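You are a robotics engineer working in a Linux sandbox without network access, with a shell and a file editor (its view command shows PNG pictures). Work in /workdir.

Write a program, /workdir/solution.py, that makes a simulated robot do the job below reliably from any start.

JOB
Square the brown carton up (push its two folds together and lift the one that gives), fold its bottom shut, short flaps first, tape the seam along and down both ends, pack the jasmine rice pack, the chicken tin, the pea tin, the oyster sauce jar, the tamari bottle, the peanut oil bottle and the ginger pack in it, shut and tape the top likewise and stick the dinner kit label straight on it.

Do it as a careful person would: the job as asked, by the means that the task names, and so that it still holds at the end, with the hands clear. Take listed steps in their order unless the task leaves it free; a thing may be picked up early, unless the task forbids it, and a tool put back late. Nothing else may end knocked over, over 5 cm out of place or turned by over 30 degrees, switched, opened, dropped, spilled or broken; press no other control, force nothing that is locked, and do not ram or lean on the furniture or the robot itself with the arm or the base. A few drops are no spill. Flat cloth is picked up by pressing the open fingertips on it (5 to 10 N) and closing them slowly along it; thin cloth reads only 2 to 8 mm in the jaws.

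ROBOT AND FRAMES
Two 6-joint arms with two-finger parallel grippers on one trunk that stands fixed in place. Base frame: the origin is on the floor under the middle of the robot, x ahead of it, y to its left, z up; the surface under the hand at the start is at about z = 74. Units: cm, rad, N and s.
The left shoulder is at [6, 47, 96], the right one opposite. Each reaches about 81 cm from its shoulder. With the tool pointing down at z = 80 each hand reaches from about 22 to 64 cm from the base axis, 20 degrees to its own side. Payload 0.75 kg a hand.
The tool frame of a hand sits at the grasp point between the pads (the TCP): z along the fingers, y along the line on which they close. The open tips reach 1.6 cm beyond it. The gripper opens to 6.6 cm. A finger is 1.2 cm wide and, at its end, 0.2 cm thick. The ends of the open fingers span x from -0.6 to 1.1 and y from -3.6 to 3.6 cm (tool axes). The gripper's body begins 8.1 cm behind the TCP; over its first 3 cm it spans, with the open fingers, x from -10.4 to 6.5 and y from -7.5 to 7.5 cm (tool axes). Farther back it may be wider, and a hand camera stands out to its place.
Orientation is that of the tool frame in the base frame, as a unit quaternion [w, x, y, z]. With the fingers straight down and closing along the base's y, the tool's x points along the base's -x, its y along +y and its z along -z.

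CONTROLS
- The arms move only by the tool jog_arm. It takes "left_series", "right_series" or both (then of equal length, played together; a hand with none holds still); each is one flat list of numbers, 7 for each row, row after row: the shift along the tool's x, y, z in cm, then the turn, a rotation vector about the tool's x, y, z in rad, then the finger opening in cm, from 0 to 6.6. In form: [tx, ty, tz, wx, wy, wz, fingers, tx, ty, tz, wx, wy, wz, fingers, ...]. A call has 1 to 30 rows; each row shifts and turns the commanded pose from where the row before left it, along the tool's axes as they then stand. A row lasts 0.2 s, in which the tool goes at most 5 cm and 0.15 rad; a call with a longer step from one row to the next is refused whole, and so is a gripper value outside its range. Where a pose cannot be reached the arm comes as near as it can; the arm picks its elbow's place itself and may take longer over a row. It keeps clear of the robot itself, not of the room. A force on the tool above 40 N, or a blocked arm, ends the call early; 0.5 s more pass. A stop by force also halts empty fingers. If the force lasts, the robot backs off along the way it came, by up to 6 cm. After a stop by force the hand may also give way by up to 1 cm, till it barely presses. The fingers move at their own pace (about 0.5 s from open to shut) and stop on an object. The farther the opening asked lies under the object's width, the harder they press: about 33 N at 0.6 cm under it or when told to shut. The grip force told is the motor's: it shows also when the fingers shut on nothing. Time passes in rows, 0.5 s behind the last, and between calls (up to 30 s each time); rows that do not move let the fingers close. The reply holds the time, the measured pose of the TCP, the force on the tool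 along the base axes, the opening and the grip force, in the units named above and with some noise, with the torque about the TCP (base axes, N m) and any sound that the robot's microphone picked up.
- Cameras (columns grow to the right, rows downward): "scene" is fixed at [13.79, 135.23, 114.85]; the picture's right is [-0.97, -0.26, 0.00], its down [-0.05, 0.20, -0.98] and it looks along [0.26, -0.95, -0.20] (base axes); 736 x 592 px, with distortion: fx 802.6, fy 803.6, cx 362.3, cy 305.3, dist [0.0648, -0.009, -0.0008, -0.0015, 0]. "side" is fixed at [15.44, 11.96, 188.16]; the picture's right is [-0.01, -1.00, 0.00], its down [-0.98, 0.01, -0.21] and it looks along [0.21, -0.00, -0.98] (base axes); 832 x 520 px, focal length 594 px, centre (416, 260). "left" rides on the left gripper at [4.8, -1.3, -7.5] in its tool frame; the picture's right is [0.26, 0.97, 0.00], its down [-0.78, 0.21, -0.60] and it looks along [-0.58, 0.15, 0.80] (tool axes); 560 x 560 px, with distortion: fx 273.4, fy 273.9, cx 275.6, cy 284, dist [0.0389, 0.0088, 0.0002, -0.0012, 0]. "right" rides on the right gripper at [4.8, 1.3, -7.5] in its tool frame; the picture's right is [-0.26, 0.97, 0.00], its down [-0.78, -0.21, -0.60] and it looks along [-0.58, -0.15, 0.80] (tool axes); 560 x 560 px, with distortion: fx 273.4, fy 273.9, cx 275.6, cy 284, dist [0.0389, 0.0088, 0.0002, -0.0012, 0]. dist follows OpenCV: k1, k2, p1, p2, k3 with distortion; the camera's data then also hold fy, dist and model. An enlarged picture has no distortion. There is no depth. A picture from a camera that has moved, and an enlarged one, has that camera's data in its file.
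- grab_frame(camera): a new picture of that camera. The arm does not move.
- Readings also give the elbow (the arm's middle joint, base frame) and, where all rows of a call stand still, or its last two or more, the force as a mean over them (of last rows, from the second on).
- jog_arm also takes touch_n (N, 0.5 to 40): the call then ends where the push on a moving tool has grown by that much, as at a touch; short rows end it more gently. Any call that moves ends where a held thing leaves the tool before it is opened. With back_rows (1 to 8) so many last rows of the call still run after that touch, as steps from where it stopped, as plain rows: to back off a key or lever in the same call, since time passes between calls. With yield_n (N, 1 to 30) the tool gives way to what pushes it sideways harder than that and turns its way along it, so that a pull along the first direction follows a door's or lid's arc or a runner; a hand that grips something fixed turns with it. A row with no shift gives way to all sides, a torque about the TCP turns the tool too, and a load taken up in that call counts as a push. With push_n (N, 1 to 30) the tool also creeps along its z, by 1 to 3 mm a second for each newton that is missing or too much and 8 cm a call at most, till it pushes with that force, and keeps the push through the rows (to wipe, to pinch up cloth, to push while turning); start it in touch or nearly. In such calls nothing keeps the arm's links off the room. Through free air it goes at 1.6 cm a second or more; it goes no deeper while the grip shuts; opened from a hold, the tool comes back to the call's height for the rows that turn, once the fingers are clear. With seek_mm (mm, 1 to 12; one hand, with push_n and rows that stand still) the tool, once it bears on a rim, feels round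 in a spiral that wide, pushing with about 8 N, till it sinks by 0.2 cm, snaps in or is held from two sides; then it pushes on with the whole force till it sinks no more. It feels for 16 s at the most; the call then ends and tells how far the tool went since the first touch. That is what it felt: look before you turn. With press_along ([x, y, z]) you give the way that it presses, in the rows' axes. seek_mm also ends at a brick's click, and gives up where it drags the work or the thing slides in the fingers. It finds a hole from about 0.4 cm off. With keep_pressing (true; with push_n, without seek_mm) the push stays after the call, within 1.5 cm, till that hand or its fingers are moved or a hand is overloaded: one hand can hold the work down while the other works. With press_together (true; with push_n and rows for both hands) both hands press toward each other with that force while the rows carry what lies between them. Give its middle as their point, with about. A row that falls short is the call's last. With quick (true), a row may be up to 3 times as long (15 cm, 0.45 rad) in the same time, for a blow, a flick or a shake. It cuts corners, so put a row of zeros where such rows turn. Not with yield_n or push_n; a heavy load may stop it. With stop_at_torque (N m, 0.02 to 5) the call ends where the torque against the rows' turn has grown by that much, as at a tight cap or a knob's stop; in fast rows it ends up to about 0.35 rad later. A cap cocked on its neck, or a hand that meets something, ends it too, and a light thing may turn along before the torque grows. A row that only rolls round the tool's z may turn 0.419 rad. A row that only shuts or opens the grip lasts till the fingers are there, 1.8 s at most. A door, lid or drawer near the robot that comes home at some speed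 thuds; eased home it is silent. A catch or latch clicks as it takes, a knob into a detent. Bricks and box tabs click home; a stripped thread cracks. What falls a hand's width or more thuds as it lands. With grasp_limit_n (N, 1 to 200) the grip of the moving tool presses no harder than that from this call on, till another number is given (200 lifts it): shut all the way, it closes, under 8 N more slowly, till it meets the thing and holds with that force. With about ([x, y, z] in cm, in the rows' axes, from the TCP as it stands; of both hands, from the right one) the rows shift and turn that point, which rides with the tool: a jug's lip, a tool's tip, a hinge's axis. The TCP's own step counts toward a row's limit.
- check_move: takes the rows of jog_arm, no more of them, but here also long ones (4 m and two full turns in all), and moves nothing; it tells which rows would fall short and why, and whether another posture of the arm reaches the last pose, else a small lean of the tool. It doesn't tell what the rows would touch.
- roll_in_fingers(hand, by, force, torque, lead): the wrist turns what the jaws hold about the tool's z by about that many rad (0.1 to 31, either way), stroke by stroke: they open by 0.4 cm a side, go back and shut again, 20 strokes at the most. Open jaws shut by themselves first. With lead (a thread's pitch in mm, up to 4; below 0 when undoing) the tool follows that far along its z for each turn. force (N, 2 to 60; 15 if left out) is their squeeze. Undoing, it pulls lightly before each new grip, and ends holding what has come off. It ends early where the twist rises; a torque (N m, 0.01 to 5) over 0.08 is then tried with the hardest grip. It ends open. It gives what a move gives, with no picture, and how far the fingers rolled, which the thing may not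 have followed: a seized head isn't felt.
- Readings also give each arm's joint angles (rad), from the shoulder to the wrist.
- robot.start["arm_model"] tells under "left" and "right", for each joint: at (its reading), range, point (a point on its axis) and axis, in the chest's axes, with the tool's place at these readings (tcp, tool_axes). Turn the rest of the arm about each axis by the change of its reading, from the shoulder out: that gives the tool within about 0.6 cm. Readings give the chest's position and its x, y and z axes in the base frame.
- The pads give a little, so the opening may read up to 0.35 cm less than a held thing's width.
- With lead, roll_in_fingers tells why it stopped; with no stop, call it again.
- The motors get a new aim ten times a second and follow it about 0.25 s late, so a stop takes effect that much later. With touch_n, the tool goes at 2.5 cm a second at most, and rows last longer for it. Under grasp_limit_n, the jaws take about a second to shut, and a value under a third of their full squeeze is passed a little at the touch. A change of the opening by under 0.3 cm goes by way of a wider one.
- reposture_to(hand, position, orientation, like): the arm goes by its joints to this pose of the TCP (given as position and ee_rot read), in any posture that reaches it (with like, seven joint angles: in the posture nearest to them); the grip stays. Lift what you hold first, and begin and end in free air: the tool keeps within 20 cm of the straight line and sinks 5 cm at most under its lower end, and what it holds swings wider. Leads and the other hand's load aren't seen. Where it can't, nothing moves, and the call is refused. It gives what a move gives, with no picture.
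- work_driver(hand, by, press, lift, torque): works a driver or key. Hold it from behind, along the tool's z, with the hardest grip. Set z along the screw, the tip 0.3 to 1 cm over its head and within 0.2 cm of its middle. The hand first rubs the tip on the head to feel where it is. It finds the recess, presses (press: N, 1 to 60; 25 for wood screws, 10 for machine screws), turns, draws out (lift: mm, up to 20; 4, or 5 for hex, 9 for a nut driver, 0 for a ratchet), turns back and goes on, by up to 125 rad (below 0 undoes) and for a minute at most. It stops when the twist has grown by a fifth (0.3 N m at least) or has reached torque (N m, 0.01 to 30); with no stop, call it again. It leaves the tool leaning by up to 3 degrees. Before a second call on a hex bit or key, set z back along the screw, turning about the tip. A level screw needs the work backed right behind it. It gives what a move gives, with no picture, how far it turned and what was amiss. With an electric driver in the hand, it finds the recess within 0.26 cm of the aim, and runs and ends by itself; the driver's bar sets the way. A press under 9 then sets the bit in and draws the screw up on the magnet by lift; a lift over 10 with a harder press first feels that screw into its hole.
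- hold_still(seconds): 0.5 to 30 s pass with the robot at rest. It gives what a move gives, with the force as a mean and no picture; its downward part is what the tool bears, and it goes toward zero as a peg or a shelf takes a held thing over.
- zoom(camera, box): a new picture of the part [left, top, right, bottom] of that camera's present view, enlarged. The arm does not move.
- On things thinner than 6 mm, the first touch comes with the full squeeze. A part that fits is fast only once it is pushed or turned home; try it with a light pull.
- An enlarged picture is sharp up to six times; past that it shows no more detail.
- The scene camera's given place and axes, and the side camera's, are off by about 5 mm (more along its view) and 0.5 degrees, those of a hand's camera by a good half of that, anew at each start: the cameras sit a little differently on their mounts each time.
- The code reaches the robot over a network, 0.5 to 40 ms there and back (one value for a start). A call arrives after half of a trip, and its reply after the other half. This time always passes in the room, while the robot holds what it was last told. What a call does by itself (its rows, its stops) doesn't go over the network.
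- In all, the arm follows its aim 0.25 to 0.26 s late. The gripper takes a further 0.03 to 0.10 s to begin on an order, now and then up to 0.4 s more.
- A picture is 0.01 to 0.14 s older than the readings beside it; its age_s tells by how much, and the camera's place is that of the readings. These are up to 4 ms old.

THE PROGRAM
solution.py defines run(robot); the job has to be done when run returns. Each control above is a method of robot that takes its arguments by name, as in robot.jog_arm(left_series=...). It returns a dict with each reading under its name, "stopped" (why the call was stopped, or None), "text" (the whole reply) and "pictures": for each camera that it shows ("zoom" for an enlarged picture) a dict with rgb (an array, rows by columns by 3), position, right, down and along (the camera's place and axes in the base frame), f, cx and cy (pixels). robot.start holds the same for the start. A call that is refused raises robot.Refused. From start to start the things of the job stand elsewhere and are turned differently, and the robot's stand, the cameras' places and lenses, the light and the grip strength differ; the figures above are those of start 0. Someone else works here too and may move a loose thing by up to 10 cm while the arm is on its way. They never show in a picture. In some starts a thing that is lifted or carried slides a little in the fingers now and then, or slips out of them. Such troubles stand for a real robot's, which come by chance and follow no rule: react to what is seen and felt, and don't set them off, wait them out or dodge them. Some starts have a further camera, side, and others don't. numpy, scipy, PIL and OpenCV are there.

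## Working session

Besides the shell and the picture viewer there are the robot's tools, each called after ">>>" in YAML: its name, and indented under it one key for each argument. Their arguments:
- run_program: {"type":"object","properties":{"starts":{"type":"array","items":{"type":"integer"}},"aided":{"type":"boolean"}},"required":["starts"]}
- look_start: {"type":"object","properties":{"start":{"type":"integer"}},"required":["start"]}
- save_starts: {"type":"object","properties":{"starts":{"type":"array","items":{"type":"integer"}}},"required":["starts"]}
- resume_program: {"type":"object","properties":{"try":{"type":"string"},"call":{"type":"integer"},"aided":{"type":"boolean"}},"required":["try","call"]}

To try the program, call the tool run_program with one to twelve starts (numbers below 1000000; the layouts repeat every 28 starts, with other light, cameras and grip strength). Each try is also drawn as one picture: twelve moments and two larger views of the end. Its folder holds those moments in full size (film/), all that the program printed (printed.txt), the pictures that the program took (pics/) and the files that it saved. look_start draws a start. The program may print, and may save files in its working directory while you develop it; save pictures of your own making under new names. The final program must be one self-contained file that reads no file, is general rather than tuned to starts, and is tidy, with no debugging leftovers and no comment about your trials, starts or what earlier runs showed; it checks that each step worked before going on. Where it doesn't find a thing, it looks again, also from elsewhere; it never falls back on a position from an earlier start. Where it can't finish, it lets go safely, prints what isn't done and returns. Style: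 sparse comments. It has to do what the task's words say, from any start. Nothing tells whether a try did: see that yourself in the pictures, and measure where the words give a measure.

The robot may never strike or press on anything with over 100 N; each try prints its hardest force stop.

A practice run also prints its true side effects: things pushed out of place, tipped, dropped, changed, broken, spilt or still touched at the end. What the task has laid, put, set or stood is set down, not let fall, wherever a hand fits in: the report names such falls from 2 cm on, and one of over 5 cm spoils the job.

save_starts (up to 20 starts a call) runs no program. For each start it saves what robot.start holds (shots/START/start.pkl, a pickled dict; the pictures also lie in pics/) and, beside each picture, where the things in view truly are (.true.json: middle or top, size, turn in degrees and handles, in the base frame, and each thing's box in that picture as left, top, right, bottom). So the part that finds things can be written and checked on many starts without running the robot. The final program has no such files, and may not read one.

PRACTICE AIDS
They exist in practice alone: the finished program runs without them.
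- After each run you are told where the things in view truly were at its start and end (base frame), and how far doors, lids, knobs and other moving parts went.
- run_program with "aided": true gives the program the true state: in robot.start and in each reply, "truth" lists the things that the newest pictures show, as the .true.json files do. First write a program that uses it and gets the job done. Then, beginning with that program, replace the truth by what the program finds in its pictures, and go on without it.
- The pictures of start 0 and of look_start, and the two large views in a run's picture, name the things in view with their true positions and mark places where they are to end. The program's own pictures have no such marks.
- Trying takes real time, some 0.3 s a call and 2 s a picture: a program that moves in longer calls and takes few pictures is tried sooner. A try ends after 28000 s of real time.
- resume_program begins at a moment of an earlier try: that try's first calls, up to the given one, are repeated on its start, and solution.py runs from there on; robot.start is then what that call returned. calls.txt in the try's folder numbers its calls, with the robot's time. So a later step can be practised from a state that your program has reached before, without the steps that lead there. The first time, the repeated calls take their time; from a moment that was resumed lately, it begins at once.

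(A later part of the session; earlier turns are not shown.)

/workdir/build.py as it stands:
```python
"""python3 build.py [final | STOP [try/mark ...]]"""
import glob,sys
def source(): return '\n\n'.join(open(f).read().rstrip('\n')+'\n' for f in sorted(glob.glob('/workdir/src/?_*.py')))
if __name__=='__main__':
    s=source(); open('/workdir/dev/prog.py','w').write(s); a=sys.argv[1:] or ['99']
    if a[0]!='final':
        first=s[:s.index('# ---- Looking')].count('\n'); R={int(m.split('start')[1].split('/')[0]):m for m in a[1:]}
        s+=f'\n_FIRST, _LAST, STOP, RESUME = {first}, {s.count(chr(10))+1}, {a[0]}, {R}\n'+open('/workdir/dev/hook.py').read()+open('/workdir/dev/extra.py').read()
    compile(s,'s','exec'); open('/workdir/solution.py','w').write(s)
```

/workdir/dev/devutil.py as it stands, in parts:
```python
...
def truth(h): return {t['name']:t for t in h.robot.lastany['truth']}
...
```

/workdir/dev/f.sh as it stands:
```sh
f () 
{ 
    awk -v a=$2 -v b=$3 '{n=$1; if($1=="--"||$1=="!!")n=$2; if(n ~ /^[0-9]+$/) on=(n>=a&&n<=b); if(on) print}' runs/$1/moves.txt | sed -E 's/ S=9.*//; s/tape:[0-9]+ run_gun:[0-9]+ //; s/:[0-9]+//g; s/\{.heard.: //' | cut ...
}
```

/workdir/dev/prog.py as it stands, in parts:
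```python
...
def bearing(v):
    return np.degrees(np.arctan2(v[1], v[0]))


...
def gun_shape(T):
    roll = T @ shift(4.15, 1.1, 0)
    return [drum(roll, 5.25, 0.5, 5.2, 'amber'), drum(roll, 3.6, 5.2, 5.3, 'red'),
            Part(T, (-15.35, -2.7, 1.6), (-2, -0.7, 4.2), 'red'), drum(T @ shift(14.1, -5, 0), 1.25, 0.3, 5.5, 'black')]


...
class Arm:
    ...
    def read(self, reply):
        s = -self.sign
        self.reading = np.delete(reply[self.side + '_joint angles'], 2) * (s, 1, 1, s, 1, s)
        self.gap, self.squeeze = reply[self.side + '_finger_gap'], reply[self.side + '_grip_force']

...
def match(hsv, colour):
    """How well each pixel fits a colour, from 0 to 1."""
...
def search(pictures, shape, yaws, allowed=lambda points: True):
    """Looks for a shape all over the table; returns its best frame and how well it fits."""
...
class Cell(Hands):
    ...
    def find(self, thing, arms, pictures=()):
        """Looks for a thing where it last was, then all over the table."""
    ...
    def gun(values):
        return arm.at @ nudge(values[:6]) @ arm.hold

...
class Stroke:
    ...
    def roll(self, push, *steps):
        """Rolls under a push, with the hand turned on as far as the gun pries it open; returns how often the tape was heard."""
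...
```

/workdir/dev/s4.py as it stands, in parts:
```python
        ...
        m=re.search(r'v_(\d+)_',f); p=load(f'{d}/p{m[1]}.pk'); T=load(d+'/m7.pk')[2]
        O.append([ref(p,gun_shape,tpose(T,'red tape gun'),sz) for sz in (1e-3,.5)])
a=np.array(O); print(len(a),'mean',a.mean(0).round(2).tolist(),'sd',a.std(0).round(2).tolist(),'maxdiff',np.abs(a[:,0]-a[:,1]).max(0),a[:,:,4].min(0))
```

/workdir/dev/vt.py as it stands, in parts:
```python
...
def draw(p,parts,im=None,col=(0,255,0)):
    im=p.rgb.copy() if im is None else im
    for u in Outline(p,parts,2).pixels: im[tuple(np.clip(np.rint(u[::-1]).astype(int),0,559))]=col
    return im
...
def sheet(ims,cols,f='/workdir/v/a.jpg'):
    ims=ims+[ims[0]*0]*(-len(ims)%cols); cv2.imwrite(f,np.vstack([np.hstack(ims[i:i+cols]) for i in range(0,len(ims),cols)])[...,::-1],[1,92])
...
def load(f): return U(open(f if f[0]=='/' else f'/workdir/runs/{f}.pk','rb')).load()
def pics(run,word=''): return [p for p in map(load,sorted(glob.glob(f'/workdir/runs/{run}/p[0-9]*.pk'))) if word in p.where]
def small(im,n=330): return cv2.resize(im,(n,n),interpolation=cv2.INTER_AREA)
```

```bash
cd /workdir && source dev/f.sh; f 083_start104 566 583 | grep -v "^   --" | cut -c1-140; echo; f 083_start100 632 690 | grep -v "^   -- ... 'rip'" | grep -v "| l" | cut -c1-140
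```

```text
566 1007.5 take_gun | r (45.4,-39.0,114.0) e(0.1,0.0,0.2) F[1, -1, -8] g2.16 R(37.9,-23.1,14.9)T(36.5,-21.3,15.2)t97
567 1010.3 up_far_wall swing | r (47.4,-9.0,107.7) e(-0.2,-0.1,0.9) F[-7, -6, -4] g2.16 R(8.9,0.0,4.9)T(8.9,2.6,5.4)t102
  gun 569 (-0.2,0.4,-0.1) (-2.1,-9.3,-1.7) sup 0.82  R(9.0,2.8,5.5)T(8.9,2.7,5.4)t102
570 1013.2 up_far_wall swing | r (48.1,-8.9,106.5) e(0.1,0.2,-0.1) F[2, -1, -10] g2.16 R(9.0,0.0,3.9)T(8.9,-0.2,3.8)t91
  gun 572 (-0.2,0.5,-0.3) (-1.3,-10.1,-2.2) sup 0.77  R(9.2,0.1,3.9)T(8.9,-0.1,3.9)t91
573 1018.4 up_far_wall swing | r (62.6,-18.8,91.8) e(0.2,-0.2,1.1) F[-10, -2, 0] g2.16 R(14.8,-0.3,-1.8)T(14.3,-0.5,-1.6)t90
574 1019.5 up_far_wall roll | r (60.6,-18.0,89.8) e(-0.1,-0.6,-0.6) F[16, -1, -10] g2.21 R(12.7,-0.8,-3.8)T(12.5,-0.9,-4.1)t90 P2+0.8
575 1020.2 up_far_wall roll | r (60.3,-17.7,89.8) e(-0.4,-0.2,-0.5) F[5, -5, -10] g2.37 R(11.8,-0.8,-2.8)T(12.5,-1.1,-5.0)t90 P4+0.6
576 1021.1 up_far_wall roll | r (60.3,-17.5,90.4) e(-0.3,-0.0,0.0) F[10, -4, -11] g2.57 R(11.1,-0.6,-0.8)T(12.5,-0.7,-5.1)t90 P6-0.4
577 1022.0 up_far_wall roll | r (60.3,-17.3,91.0) e(-0.4,0.2,-0.2) F[13, -3, -10] g2.78 R(10.6,-0.4,1.0)T(12.6,-0.9,-4.6)t90 P6-0.2
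578 1023.0 up_far_wall roll | r (60.5,-17.5,91.9) e(-0.2,-0.0,-0.2) F[17, -3, -12] g2.99 R(10.6,-0.2,3.3)T(12.5,-1.0,-3.4)t89 P6+0.1
579 1023.9 up_far_wall roll | r (60.5,-17.6,92.8) e(-0.2,-0.1,-0.3) F[14, -4, -12] g3.0 R(10.6,-0.3,4.3)T(12.6,-1.1,-2.6)t89 P6-0.6
580 1025.8 up_far_wall swing | r (62.5,-18.4,97.1) e(0.1,0.2,0.1) F[1, 0, -10] g2.55 R(14.2,0.1,4.0)T(15.6,-0.3,0.2)t91
581 1028.9 up_far_wall swing | r (48.0,-8.6,106.5) e(-0.1,0.3,-0.0) F[9, 6, -7] g2.17 R(8.7,0.1,4.0)T(8.7,-0.1,2.9)t91
  gun 583 (0.3,0.4,-0.3) (-0.8,-10.9,-2.4) sup 0.71  R(8.8,0.1,3.4)T(8.6,-0.1,2.9)t91

635 1025.2 take_gun approach | r (41.3,-56.9,96.8) e(-0.0,-0.0,0.1) F[-7, 3, -3] g6.58
  sight 637 q0.84 moved 0.7 tape(-1.1,-0.3)-0
638 1027.1 take_gun approach | r (40.5,-57.2,96.6) e(-0.1,-0.1,-0.1) F[9, -5, 0] g6.58
639 1029.4 take_gun | r (35.7,-54.8,76.7) e(-0.1,-0.1,0.0) F[2, -2, 4] g4.49
640 1030.5 take_gun | r (37.2,-54.5,76.8) e(0.2,0.0,0.1) F[-6, 1, 2] g3.19
641 1031.4 take_gun | r (37.3,-54.5,76.8) e(0.3,-0.0,0.1) F[-6, 1, 6] g2.3
642 1035.7 take_gun | r (44.1,-51.1,96.8) e(-0.3,-0.0,0.1) F[7, -4, -9] g2.18 R(44.3,-37.8,-2.4)T(43.9,-37.4,-2.7)t93
643 1037.2 take_gun | r (44.7,-51.5,114.3) e(0.2,-0.4,0.6) F[1, -1, -9] g2.18 R(45.2,-37.7,15.2)T(45.0,-37.2,15.2)t94
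644 1040.7 up_far_wall swing | r (47.4,-8.1,107.9) e(-0.1,0.1,1.1) F[-8, -7, -4] g2.18 R(9.0,0.2,5.1)T(9.0,1.4,4.9)t97
  gun 646 (0.1,0.1,-0.2) (-0.8,-4.8,-2.5) sup 0.85  R(9.5,1.6,4.9)T(8.9,1.4,4.9)t97
647 1043.5 up_far_wall swing | r (47.8,-7.7,106.4) e(0.0,0.3,-0.5) F[1, 0, -11] g2.18 R(8.8,-0.0,3.5)T(8.1,0.0,3.4)t90
  gun 649 (0.1,0.1,-0.3) (0.0,-5.1,-2.7) sup 0.82  R(8.8,0.1,3.6)T(8.1,0.1,3.5)t90
650 1049.0 up_far_wall swing | r (63.8,-18.9,89.1) e(0.2,-0.1,1.3) F[-10, -2, 0] g2.18 R(14.8,-0.2,-1.5)T(14.0,-0.4,-0.7)t92
651 1050.1 up_far_wall roll | r (62.2,-18.5,87.0) e(0.4,-0.8,-0.4) F[19, -2, -11] g2.19 R(13.2,-0.6,-3.6)T(12.6,-0.6,-3.0)t91 P2+1.9
652 1050.8 up_far_wall roll | r (62.1,-18.4,87.0) e(0.2,-0.8,-0.4) F[12, -5, -8] g2.19 R(13.1,-0.8,-3.8)T(12.6,-0.9,-3.2)t91 P4+3.1
653 1051.5 up_far_wall roll | r (62.1,-18.3,87.2) e(0.3,-0.6,-0.2) F[9, -7, -8] g2.21 R(13.0,-0.9,-3.4)T(12.5,-0.8,-3.1)t91 P6+2.1
654 1052.5 up_far_wall roll | r (62.1,-18.0,87.8) e(0.3,-0.4,-0.5) F[9, -7, -10] g2.26 R(12.8,-0.8,-2.6)T(12.5,-0.7,-3.2)t90 P6+0.5
655 1053.3 up_far_wall roll | r (62.1,-17.7,88.8) e(0.3,-0.0,-0.4) F[18, -4, -13] g2.39 R(12.4,-0.5,-0.8)T(12.6,-0.8,-2.5)t90 P6+0.3
656 1054.3 up_far_wall roll | r (62.1,-17.7,90.1) e(0.3,-0.1,-0.0) F[20, -4, -13] g2.4 R(12.2,-0.4,1.7)T(12.5,-0.4,-0.7)t91 P6+0.1
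657 1056.0 up_far_wall swing | r (63.9,-18.6,94.2) e(0.3,0.2,0.1) F[12, 3, -10] g2.28 R(14.6,0.1,3.9)T(14.4,0.3,3.4)t91
658 1059.5 onto_top swing | r (48.1,-8.0,106.9) e(-0.0,0.3,-0.0) F[9, 6, -7] g2.18 R(9.2,0.1,4.0)T(8.7,0.6,4.0)t92
  gun 660 (0.1,0.2,-0.3) (0.6,-6.4,-3.0) sup 0.80  R(9.3,0.5,3.9)T(8.7,0.7,4.0)t92
661 1061.6 onto_top swing | r (47.5,-7.7,105.7) e(-0.0,0.0,0.2) F[6, 3, -4] g2.18 R(9.8,-0.2,2.6)T(9.2,-0.2,2.5)t90
662 1062.5 onto_top roll | r (47.5,-8.0,104.5) e(0.0,-0.2,0.1) F[2, 1, 4] g2.18 R(10.0,-0.5,1.4)T(9.3,-0.3,1.3)t90 P3-0.5
663 1063.2 onto_top roll | r (47.5,-8.0,104.4) e(-0.0,-0.2,0.0) F[-3, -4, 10] g2.18 R(9.9,-0.5,1.3)T(9.2,-0.4,1.4)t90 P6-0.3
664 1063.9 onto_top roll | r (47.5,-7.9,104.4) e(-0.0,-0.1,-0.0) F[-1, -1, 13] g2.18 R(9.9,-0.5,1.2)T(9.0,-0.5,1.4)t90 P8-0.8
665 1065.2 roll | r (45.6,-6.4,104.4) e(0.4,-0.3,0.0) F[8, 4, 8] g2.18 R(7.7,-0.4,1.3)T(6.7,-0.4,1.4)t89 P8-3.6
666 1066.9 roll | r (42.0,-4.0,104.4) e(0.1,-0.1,0.0) F[7, 4, 8] g2.18 R(3.3,-0.3,1.3)T(2.6,-0.3,1.3)t89 P8-2.9
   -- 667 'rip, rip'}
667 1068.6 roll | r (38.7,-1.8,104.4) e(0.1,-0.2,0.0) F[6, 4, 7] g2.18 R(-0.8,-0.3,1.4)T(-1.7,-0.1,1.3)t89 P8-2.7
669 1072.0 roll | r (34.8,0.7,104.6) e(0.0,-0.3,0.1) F[2, -2, 8] g2.18 R(-4.9,-0.5,1.4)T(-5.7,-0.2,1.4)t89 P8-2.8
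674 1087.1 roll | r (32.3,2.7,104.5) e(0.1,0.1,0.0) F[0, -7, 8] g2.18 R(-8.0,-0.0,1.3)T(-8.8,0.4,1.4)t90 P8-2.3
675 1088.2 roll | r (30.7,3.8,104.5) e(0.1,0.1,-0.0) F[0, -6, 10] g2.18 R(-10.0,-0.1,1.3)T(-11.0,0.3,1.3)t89 P8-2.5
676 1091.1 down_near_wall swing | r (22.0,9.4,106.2) e(0.1,-0.1,0.9) F[-1, -9, -3] g2.19 R(-14.4,0.3,3.4)T(-15.5,1.0,3.2)t91
677 1093.7 down_near_wall swing | r (13.1,15.4,95.1) e(-0.0,-0.0,1.1) F[2, -11, -1] g2.19 R(-14.6,0.0,-0.2)T(-14.9,0.7,-0.9)t91
678 1094.8 down_near_wall roll | r (14.8,14.1,93.2) e(-0.1,-0.1,-0.7) F[-4, 14, -9] g2.19 R(-12.3,-0.2,-1.8)T(-12.5,0.3,-2.6)t90 P2-0.5
679 1095.5 down_near_wall roll | r (15.2,14.0,93.7) e(0.3,-0.2,-0.3) F[-4, 13, -10] g2.19 R(-12.0,-0.3,-1.4)T(-12.6,0.1,-2.5)t90 P4-1.0
680 1096.2 down_near_wall roll | r (15.2,13.9,93.8) e(0.4,-0.3,-0.2) F[-5, 14, -9] g2.23 R(-11.9,-0.3,-1.3)T(-12.6,0.1,-2.6)t90 P6-1.7
681 1096.9 down_near_wall roll | r (15.9,13.6,93.8) e(0.5,-0.3,-0.1) F[-6, 14, -10] g2.3 R(-11.3,-0.2,-1.5)T(-12.5,0.1,-3.3)t90 P6-2.9
682 1097.6 down_near_wall roll | r (16.5,13.0,93.7) e(0.4,-0.4,-0.0) F[-6, 14, -9] g2.36 R(-10.7,-0.2,-1.9)T(-12.5,0.1,-4.1)t90 P6-2.2
683 1098.5 down_near_wall roll | r (17.2,12.6,93.6) e(0.4,-0.3,0.1) F[-5, 14, -10] g2.37 R(-10.3,-0.2,-2.6)T(-12.4,0.1,-5.1)t90 P6-1.9
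   -- 684 'snap'}
684 1102.4 down_near_wall swing | r (21.5,9.8,108.5) e(-0.1,0.1,0.3) F[0, 2, -9] g2.24 R(-18.1,0.1,5.3)T(-19.8,0.9,5.0)t92
685 1105.1 swing | r (45.4,-11.2,109.6) e(-0.2,0.1,0.7) F[-7, -4, -4] g2.14 R(8.8,-3.9,6.7)T(7.8,-2.8,6.4)t94
   -- 686 'thud'}
686 1109.4 return_gun | r (44.8,-50.4,97.6) e(-0.1,-0.1,0.8) F[2, 0, 3] g0.01
   !! 687 stopped in row 2 (right hand): the held thing left the tool; the commanded pose is now the measured one
```

View /workdir/runs/083_start100/film.png

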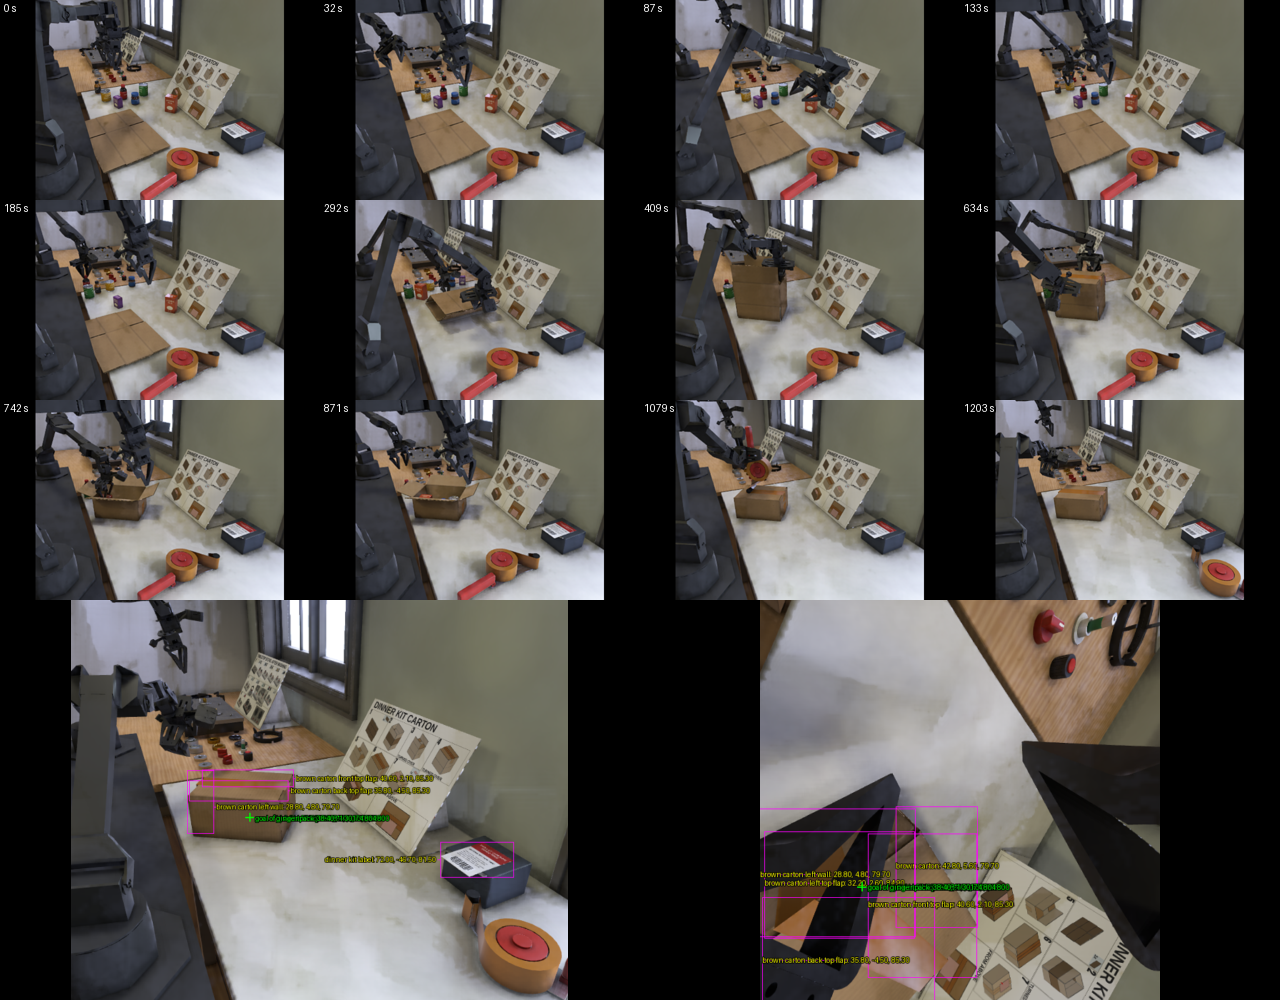

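```bash
cd /workdir && cat dev/vt.py; source dev/f.sh; n=$(grep '!!' runs/080_start43/log.txt | tail -1 | awk '{print $2}'); f 080_start43 $((n-3)) $((n+3)) | cut -c1-150; ls runs/080_start43/p*.pk | tail -3; ls runs/083_start104/p*.pk | tail -3;  ls runs/083_start100/p*.pk | tail -16 | tr '\n' ' ' | sed 's#runs/083_start100/##g'
```

```text
"""offline vision test helpers"""
import sys,pickle,time,os; sys.path[:0]=['/workdir','/workdir/dev']
import build; open('/workdir/dev/prog.py','w').write(build.source())
from prog import *
np.set_printoptions(precision=2,suppress=True,linewidth=200)
class A:
    gap=6.6
    def __init__(s,side): s.side=side; s.errors=np.zeros(18)
    def offset(s,q,e): return np.radians(e[:6]+e[6:12]*weight_torques(s.side,q))
def survey(s,errors=None):
    D,T=pickle.load(open(f'/workdir/data/survey{s}.pkl','rb')); arms={k:A(k) for k in SIDES}; P=[]
    if errors is not None: arms['left'].errors,arms['right'].errors=errors[:18],errors[18:36]
    for k,d,q in D:
        arms[k].reading=q[k]; o=SIDES[k=='left']; P.append(Picture(d,arms[k],arm_parts(o,q[o],6.6)))
    return P,T
def draw(p,parts,im=None,col=(0,255,0)):
    im=p.rgb.copy() if im is None else im
    for u in Outline(p,parts,2).pixels: im[tuple(np.clip(np.rint(u[::-1]).astype(int),0,559))]=col
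    return im
def crop(p,im,at,size,out=240):
    u=p.project(np.array(at)); r=max(10,p.focal[0]*size/norm(at-p.place[:3,3])); M=np.array([[out/2/r,0,out/2-u[0]*out/2/r],[0,out/2/r,out/2-u[1]*out/2/r]])
    return cv2.warpAffine(im,M,(out,out),flags=cv2.INTER_LINEAR)
def sheet(ims,cols,f='/workdir/v/a.jpg'):
    ims=ims+[ims[0]*0]*(-len(ims)%cols); cv2.imwrite(f,np.vstack([np.hstack(ims[i:i+cols]) for i in range(0,len(ims),cols)])[...,::-1],[1,92])
STARTS=(1,9,14,15,16,20,21,25)
def tpose(T,n): t=T[n]; return spot(*t['centre'][:2],74,t['yaw']+90*('label' in n))
import prog,glob
class U(pickle.Unpickler):
    def persistent_load(s,n): return getattr(prog,n,None)
def _pset(p,d): vars(p).update(d,rgb=np.ascontiguousarray(cv2.imdecode(d['rgb'],1)[...,::-1]),clear=cv2.imdecode(d['clear'],0))
Picture.__setstate__=_pset
def load(f): return U(open(f if f[0]=='/' else f'/workdir/runs/{f}.pk','rb')).load()
def pics(run,word=''): return [p for p in map(load,sorted(glob.glob(f'/workdir/runs/{run}/p[0-9]*.pk'))) if word in p.where]
def small(im,n=330): return cv2.resize(im,(n,n),interpolation=cv2.INTER_AREA)
   !! 1001 stopped (right hand): the held thing left the tool; the commanded pose is now the measured one
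1003 578.4 tape | l (44.6,12.6,100.4) e(-0.1,-0.1,-0.4) F[9, -5, 1] g6.61 
1004 582.2 tape | l (33.8,42.1,107.5) e(-0.1,0.1,-0.1) F[6, -2, 3] g6.61
runs/080_start43/p1015.pk
runs/080_start43/p1018.pk
runs/080_start43/p1021.pk
runs/083_start104/p0664.pk
runs/083_start104/p0668.pk
runs/083_start104/p0671.pk
p0696.pk p0699.pk p0702.pk p0705.pk p0708.pk p0711.pk p0714.pk p0717.pk p0720.pk p0723.pk p0726.pk p0729.pk p0732.pk p0735.pk p0738.pk p0741.pk 
```

```bash
cd /workdir && cat > dev/q1.py <<'EOF'
from vt import *
ims=[]
for run,n0 in (('083_start104',664),('080_start43',1005),('083_start100',690)):
    P=[p for p in pics(run) if p.n>=n0]
    Q=P[1:] if '104' in run else P[:4]
    fr,q=search(Q,gun_shape,range(0,360,15))
    print(run,[p.n for p in P][:6],fr[:2,3],bearing(fr[:3,0]),q,[ (p.truth['red tape gun']['centre'],p.truth['red tape gun']['yaw'],p.truth['red tape gun']['tilt']) for p in P if 'red tape gun' in p.truth][:1])
    c=load(sorted(glob.glob(f'/workdir/runs/{run.replace("080","079")}/m1.pk'))[0])[-1]; print('  rest',c.gun.frame[:2,3],bearing(c.gun.frame[:3,0]),'feeder',c.feeder.frame[:2,3],bearing(c.feeder.frame[:3,0]),c.front,c.edge)
    ims+=[small(draw(p,gun_shape(fr)),300) for p in (P+P)[:4]]
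sheet(ims,4)
EOF
cd dev && python3 q1.py
```

```text
083_start104 [664, 668, 671] [ 49.23 -40.15] 75.21507644570605 0.2164846346290093 []
  rest [ 40.04 -33.82] 9.553683289435805 feeder [ 60.98 -31.15] -0.17953638138899722 20.5 54.0
080_start43 [1008, 1011, 1015, 1018, 1021] [ 71.85 -39.7 ] 131.78662719869135 0.11486440381377878 [([72.6, -36.7, 76.9], 167.0, 0)]
  rest [ 45.87 -33.78] 6.907561212695805 feeder [ 67.69 -21.57] 1.4806049174178808 26.0 53.5
083_start100 [696, 699, 702, 705, 708, 711] [ 62.11 -69.16] 63.502494363200526 0.07443779859126688 [([66.3, -68.1, 76.9], 113.0, 0)]
  rest [ 40.4  -51.85] 14.342506628455592 feeder [ 71.05 -46.65] 2.1419337724861167 20.5 34.0
```

View /workdir/v/a.jpg

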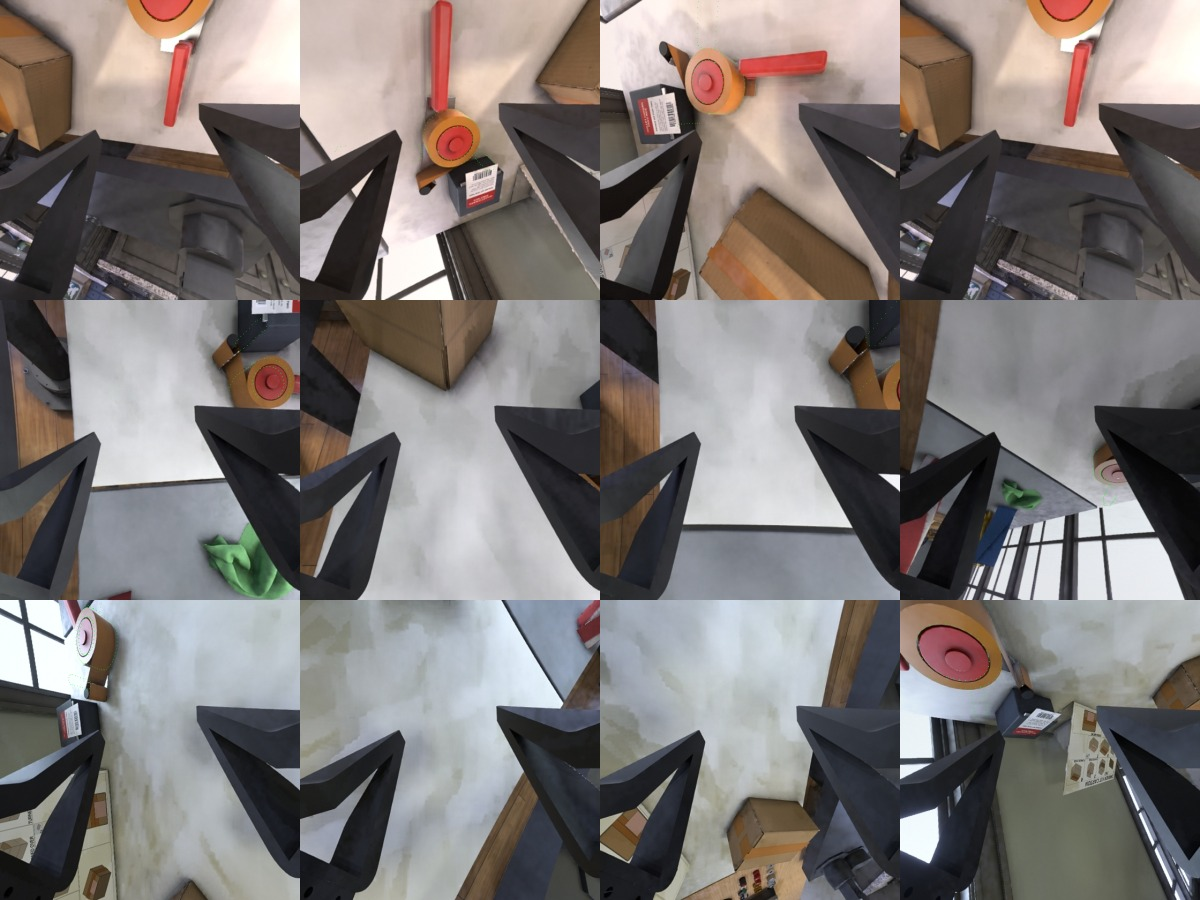

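```bash
cd /workdir && cat > dev/q2.py <<'EOF'
from vt import *
import re
rows=[]
for d in sorted(glob.glob('/workdir/runs/08[13]_start*')+glob.glob('/workdir/runs/079_start*')):
    try: c=load(d+'/m5.pk')[-1]
    except Exception: continue
    L=open(d+'/moves.txt').read().split('\n'); out=[]; cur=None; heard=''
    for l in L:
        if l.startswith('   --'): heard+=l; continue
        m=re.search(r'(up_far_wall|down_near_wall):\d+ roll.* g([\d.]+) R\(.*?\)(?:T\((.*?)\))?',l)
        if m:
            if cur is None: cur=[m.group(1)[0],0,'',None]
            cur[1]=max(cur[1],float(m.group(2))); cur[2]+=heard; cur[3]=m.group(3) or cur[3]
        elif re.match(r'\d',l) and cur:
            out.append('%s%.1f/%d/%s'%(cur[0],cur[1],cur[2].split('snap')[-1].count('rip'),cur[3] and cur[3].split(',')[2])); cur=None
        if re.match(r'\d',l): heard=''
        if l.startswith('  tape'): out.append(re.sub(r'0\.|\.0| ','',l[l.find('['):]))
    rows.append((c.right.squeeze,d.split('start')[1],' '.join(out)))
for r in sorted(rows): print(*r)
EOF
cd dev && python3 q2.py; cd ..; source dev/f.sh; f 083_start107 368 388 | cut -c1-125; grep -E "measure (389|409|429|449|45.|46.|47.|39.)" runs/083_start107/log.txt | cut -c1-140
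```

```text
19.8 74 u2.5/2/-1.9 d3.0/0/-5.3 d3.0/2/-5.0 [67,1,78] u2.7/2/-2.4 d2.9/1/-4.7 [1,1,1] u2.7/3/-1.5 d2.8/3/-4.5 [1,1,1]
20.3 104 u2.7/2/-3.0 d3.2/2/-6.9 [1,1,1] u3.0/1/-2.6 u3.3/1/-3.8 u3.3/1/-3.8 d3.1/1/-6.9 [1,67,33]
23.6 64 u2.5/2/-2.2 d2.8/1/-4.7 [1,1,67] u2.6/2/-2.4 d2.9/2/-4.5 [1,67,1]
23.6 65 u2.6/2/-2.3 d2.6/1/-5.2 [1,1,67] u2.6/2/-2.7 d2.8/2/-4.5 [1,1,1]
24.0 45 u2.4/2/-1.3 d2.6/2/-5.1 [1,78,1] u2.5/1/-2.7 u2.6/3/-1.2 d2.6/2/-4.5 [1,1,1]
24.0 72 u2.5/2/-1.4 d2.8/2/-5.4 [1,1,1] u2.6/1/-2.1 u2.6/2/-0.8 d2.6/1/-5.4 [1,1,1]
24.4 47 u2.4/1/-2.5 u2.5/2/-2.9 d2.7/2/-4.9 [1,1,1]
24.8 42 u2.4/2/-2.4 d2.5/2/-4.8 [1,1,1] u2.9/2/-2.1 d2.9/2/-4.6 [1,1,1]
25.1 47 u2.4/2/-1.8 d2.6/2/-4.5 [1,1,1] u2.4/2/-2.3 d2.7/2/-4.6 [1,1,1]
25.2 52 u2.4/1/-1.9 u2.5/3/-1.4 d2.7/2/-4.8 [1,1,1] u2.6/2/-3.0 d2.8/2/-4.6 [1,1,1]
25.3 63 u2.5/2/-1.2 d2.6/1/-4.6 [1,78,78] u2.5/1/-2.1 u2.6/3/-1.0 d2.5/2/-4.6 [1,1,1]
25.7 96 u2.5/4/-1.3 d2.5/0/-4.8 d2.6/3/-4.3 [57,1,1] u2.5/4/None d2.4/2/None [1,1,1] u2.5/2/-1.2 d2.5/2/-4.5 [1,89,1]
27.9 106 u2.4/2/-1.4 d2.4/2/-5.0 [1,78,1] u2.5/1/-2.5 u2.7/2/-2.9 d2.5/2/-5.2 [1,1,1]
28.5 55 u2.4/1/-1.9 u2.5/4/-1.2 d2.7/2/-4.8
29.0 97 u2.3/3/-0.6 d2.5/2/-4.8 [1,1,1] u2.6/3/-0.9 d2.5/2/-4.9 [1,1,1]
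29.4 55 u2.4/2/-1.7 d2.6/2/-4.7 [1,88,1] u2.5/1/-2.0 u2.7/2/-1.4 d2.6/2/-5.4 [1,78,1]
29.6 29 u2.3/2/-1.2 d2.5/2/-4.7 [1,1,1] u2.5/3/-1.2 d2.6/2/None [1,1,1]
32.5 81 u2.2/2/-0.6 d2.5/2/-4.5 [1,1,1] u2.3/2/-1.8 d2.4/2/-4.3 [1,89,1]
32.6 59 u2.3/2/None d2.2/2/None [1,89,1] u2.4/2/None d2.4/2/None [1,89,1]
32.6 62 u2.2/2/-1.0 d2.3/2/-4.7 [1,78,1] u2.4/1/-3.0 u2.5/1/-3.1 u2.5/1/-1.9 d2.2/1/-5.7 [1,78,1]
32.7 99 u2.2/2/-0.8 d2.5/1/-4.8 [1,67,78] u2.5/3/-1.7 d2.3/2/-4.8 [1,1,1]
32.8 43 u2.2/2/-0.7 d2.4/2/-4.7 [1,89,1] u2.3/3/-1.5 d2.3/2/-4.8 [1,1,1]
32.9 103 u2.3/2/0.6 d2.5/2/-4.9 [1,78,1] u2.3/2/-1.6 d2.4/2/-4.7 [1,1,1]
32.9 107 u2.3/2/None d2.5/2/None [1,89,1] u2.5/3/-1.2 d2.5/3/-4.7 [1,1,1]
32.9 56 u2.2/2/-1.7 d2.4/2/-4.3 [1,78,1] u2.4/2/-1.7 d2.5/2/-4.5 [1,78,1]
32.9 60 u2.2/2/-0.6 d2.3/4/-4.4 [1,89,1] u2.5/2/-2.1 d2.4/2/-5.1 [1,1,1]
32.9 98 u2.2/3/-1.2 d2.2/0/-4.4 d2.3/3/-3.9 [1,1,1] u2.3/2/-1.3 d2.4/2/-4.8 [1,89,1]
33.0 105 u2.2/3/-1.2 d2.4/2/-4.6 [1,1,1] u2.2/2/-1.7 d2.4/2/-4.6 [1,78,1]
33.1 38 u2.2/3/-1.4 d2.4/3/-4.5 [1,1,1]
33.1 58 u2.2/2/-0.7 d2.2/2/-4.6 [1,89,1] u2.3/2/-1.5 d2.4/2/-4.9 [1,89,1]
33.1 69 u2.3/3/-1.0 d2.5/2/-4.8 [1,1,1] u2.5/2/None d2.4/2/None [1,1,1]
33.2 102 u2.2/2/-0.5 d2.3/2/-4.6 [1,78,1] u2.3/2/-1.3 d2.5/2/-4.6 [1,89,1]
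33.2 43 u2.2/3/-1.4 d2.4/3/-3.9
33.3 100 u2.3/2/0.1 d2.4/2/-4.6 [1,89,1] u2.4/2/-0.7 d2.4/2/-5.1
33.3 101 u2.2/3/-0.9 d2.5/0/-4.4 d2.6/4/-4.3 [75,1,1] u2.5/2/None d2.3/2/None [1,1,1] u2.3/2/-0.9 d2.4/2/-4.6 [1,89,1]
33.8 82 u2.4/2/-1.9 d2.3/2/-3.2 [1,1,1] u2.5/2/-2.4 d2.7/1/-3.2 [1,1,78]
370 663.9 pack pick | l (35.9,25.7,82.6) e(-0.3,-0.2,0.0) F[-3, 2, 2] g6.61
373 666.8 pack pick sight find look | l (25.4,27.5,93.3) e(-0.3,-0.2,-0.2) F[3, -6, -1] g6.61
376 671.4 pack pick sight find look | l (32.3,29.6,95.9) e(-0.0,-0.2,-0.1) F[-7, 2, -2] g6.61
  sight 378 q0.10 moved inf chic(0.9,-0.4)
379 678.5 pack pick | l (34.9,20.5,87.4) e(-0.1,-0.2,-0.2) F[-5, 3, 1] g6.61
  sight 381 q0.75 moved 0.6 chic(1.0,-1.0)
382 680.9 pack pick | l (35.6,16.5,82.5) e(-0.1,-0.1,-0.1) F[0, 1, 3] g6.61
  sight 384 q0.72 moved 0.4 chic(0.9,-0.6)
385 683.4 pack pick straddle | l (35.5,17.0,79.5) e(-0.1,0.1,-0.1) F[1, 0, 4] g6.61
386 684.8 pack pick | l (35.6,17.0,79.5) e(-0.1,0.1,-0.1) F[0, -1, 4] g5.26
387 685.9 pack pick | l (35.7,16.7,84.4) e(0.1,-0.2,-0.2) F[-1, 0, -6] g5.26
  RETRY 387 the left hand finds no free way [('<lambda>', 1989), ('pack', 1298), ('place', 1222)]
  measure 398 sup 0.94/147 at(36.7,-1.4) y-33 S88 [-68, -57, -60, -70] err(0.8,-0.7,0.1)-0 | S=92 bt=-68 ft=-57 lb=90 lt=-60
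  measure 458 sup 0.93/145 at(36.9,-1.1) y-29 S88 [-69, -56, -60, -70] err(0.8,-0.5,0.1)-0 | S=92 bt=-67 ft=-56 lb=90 lt=-60
```

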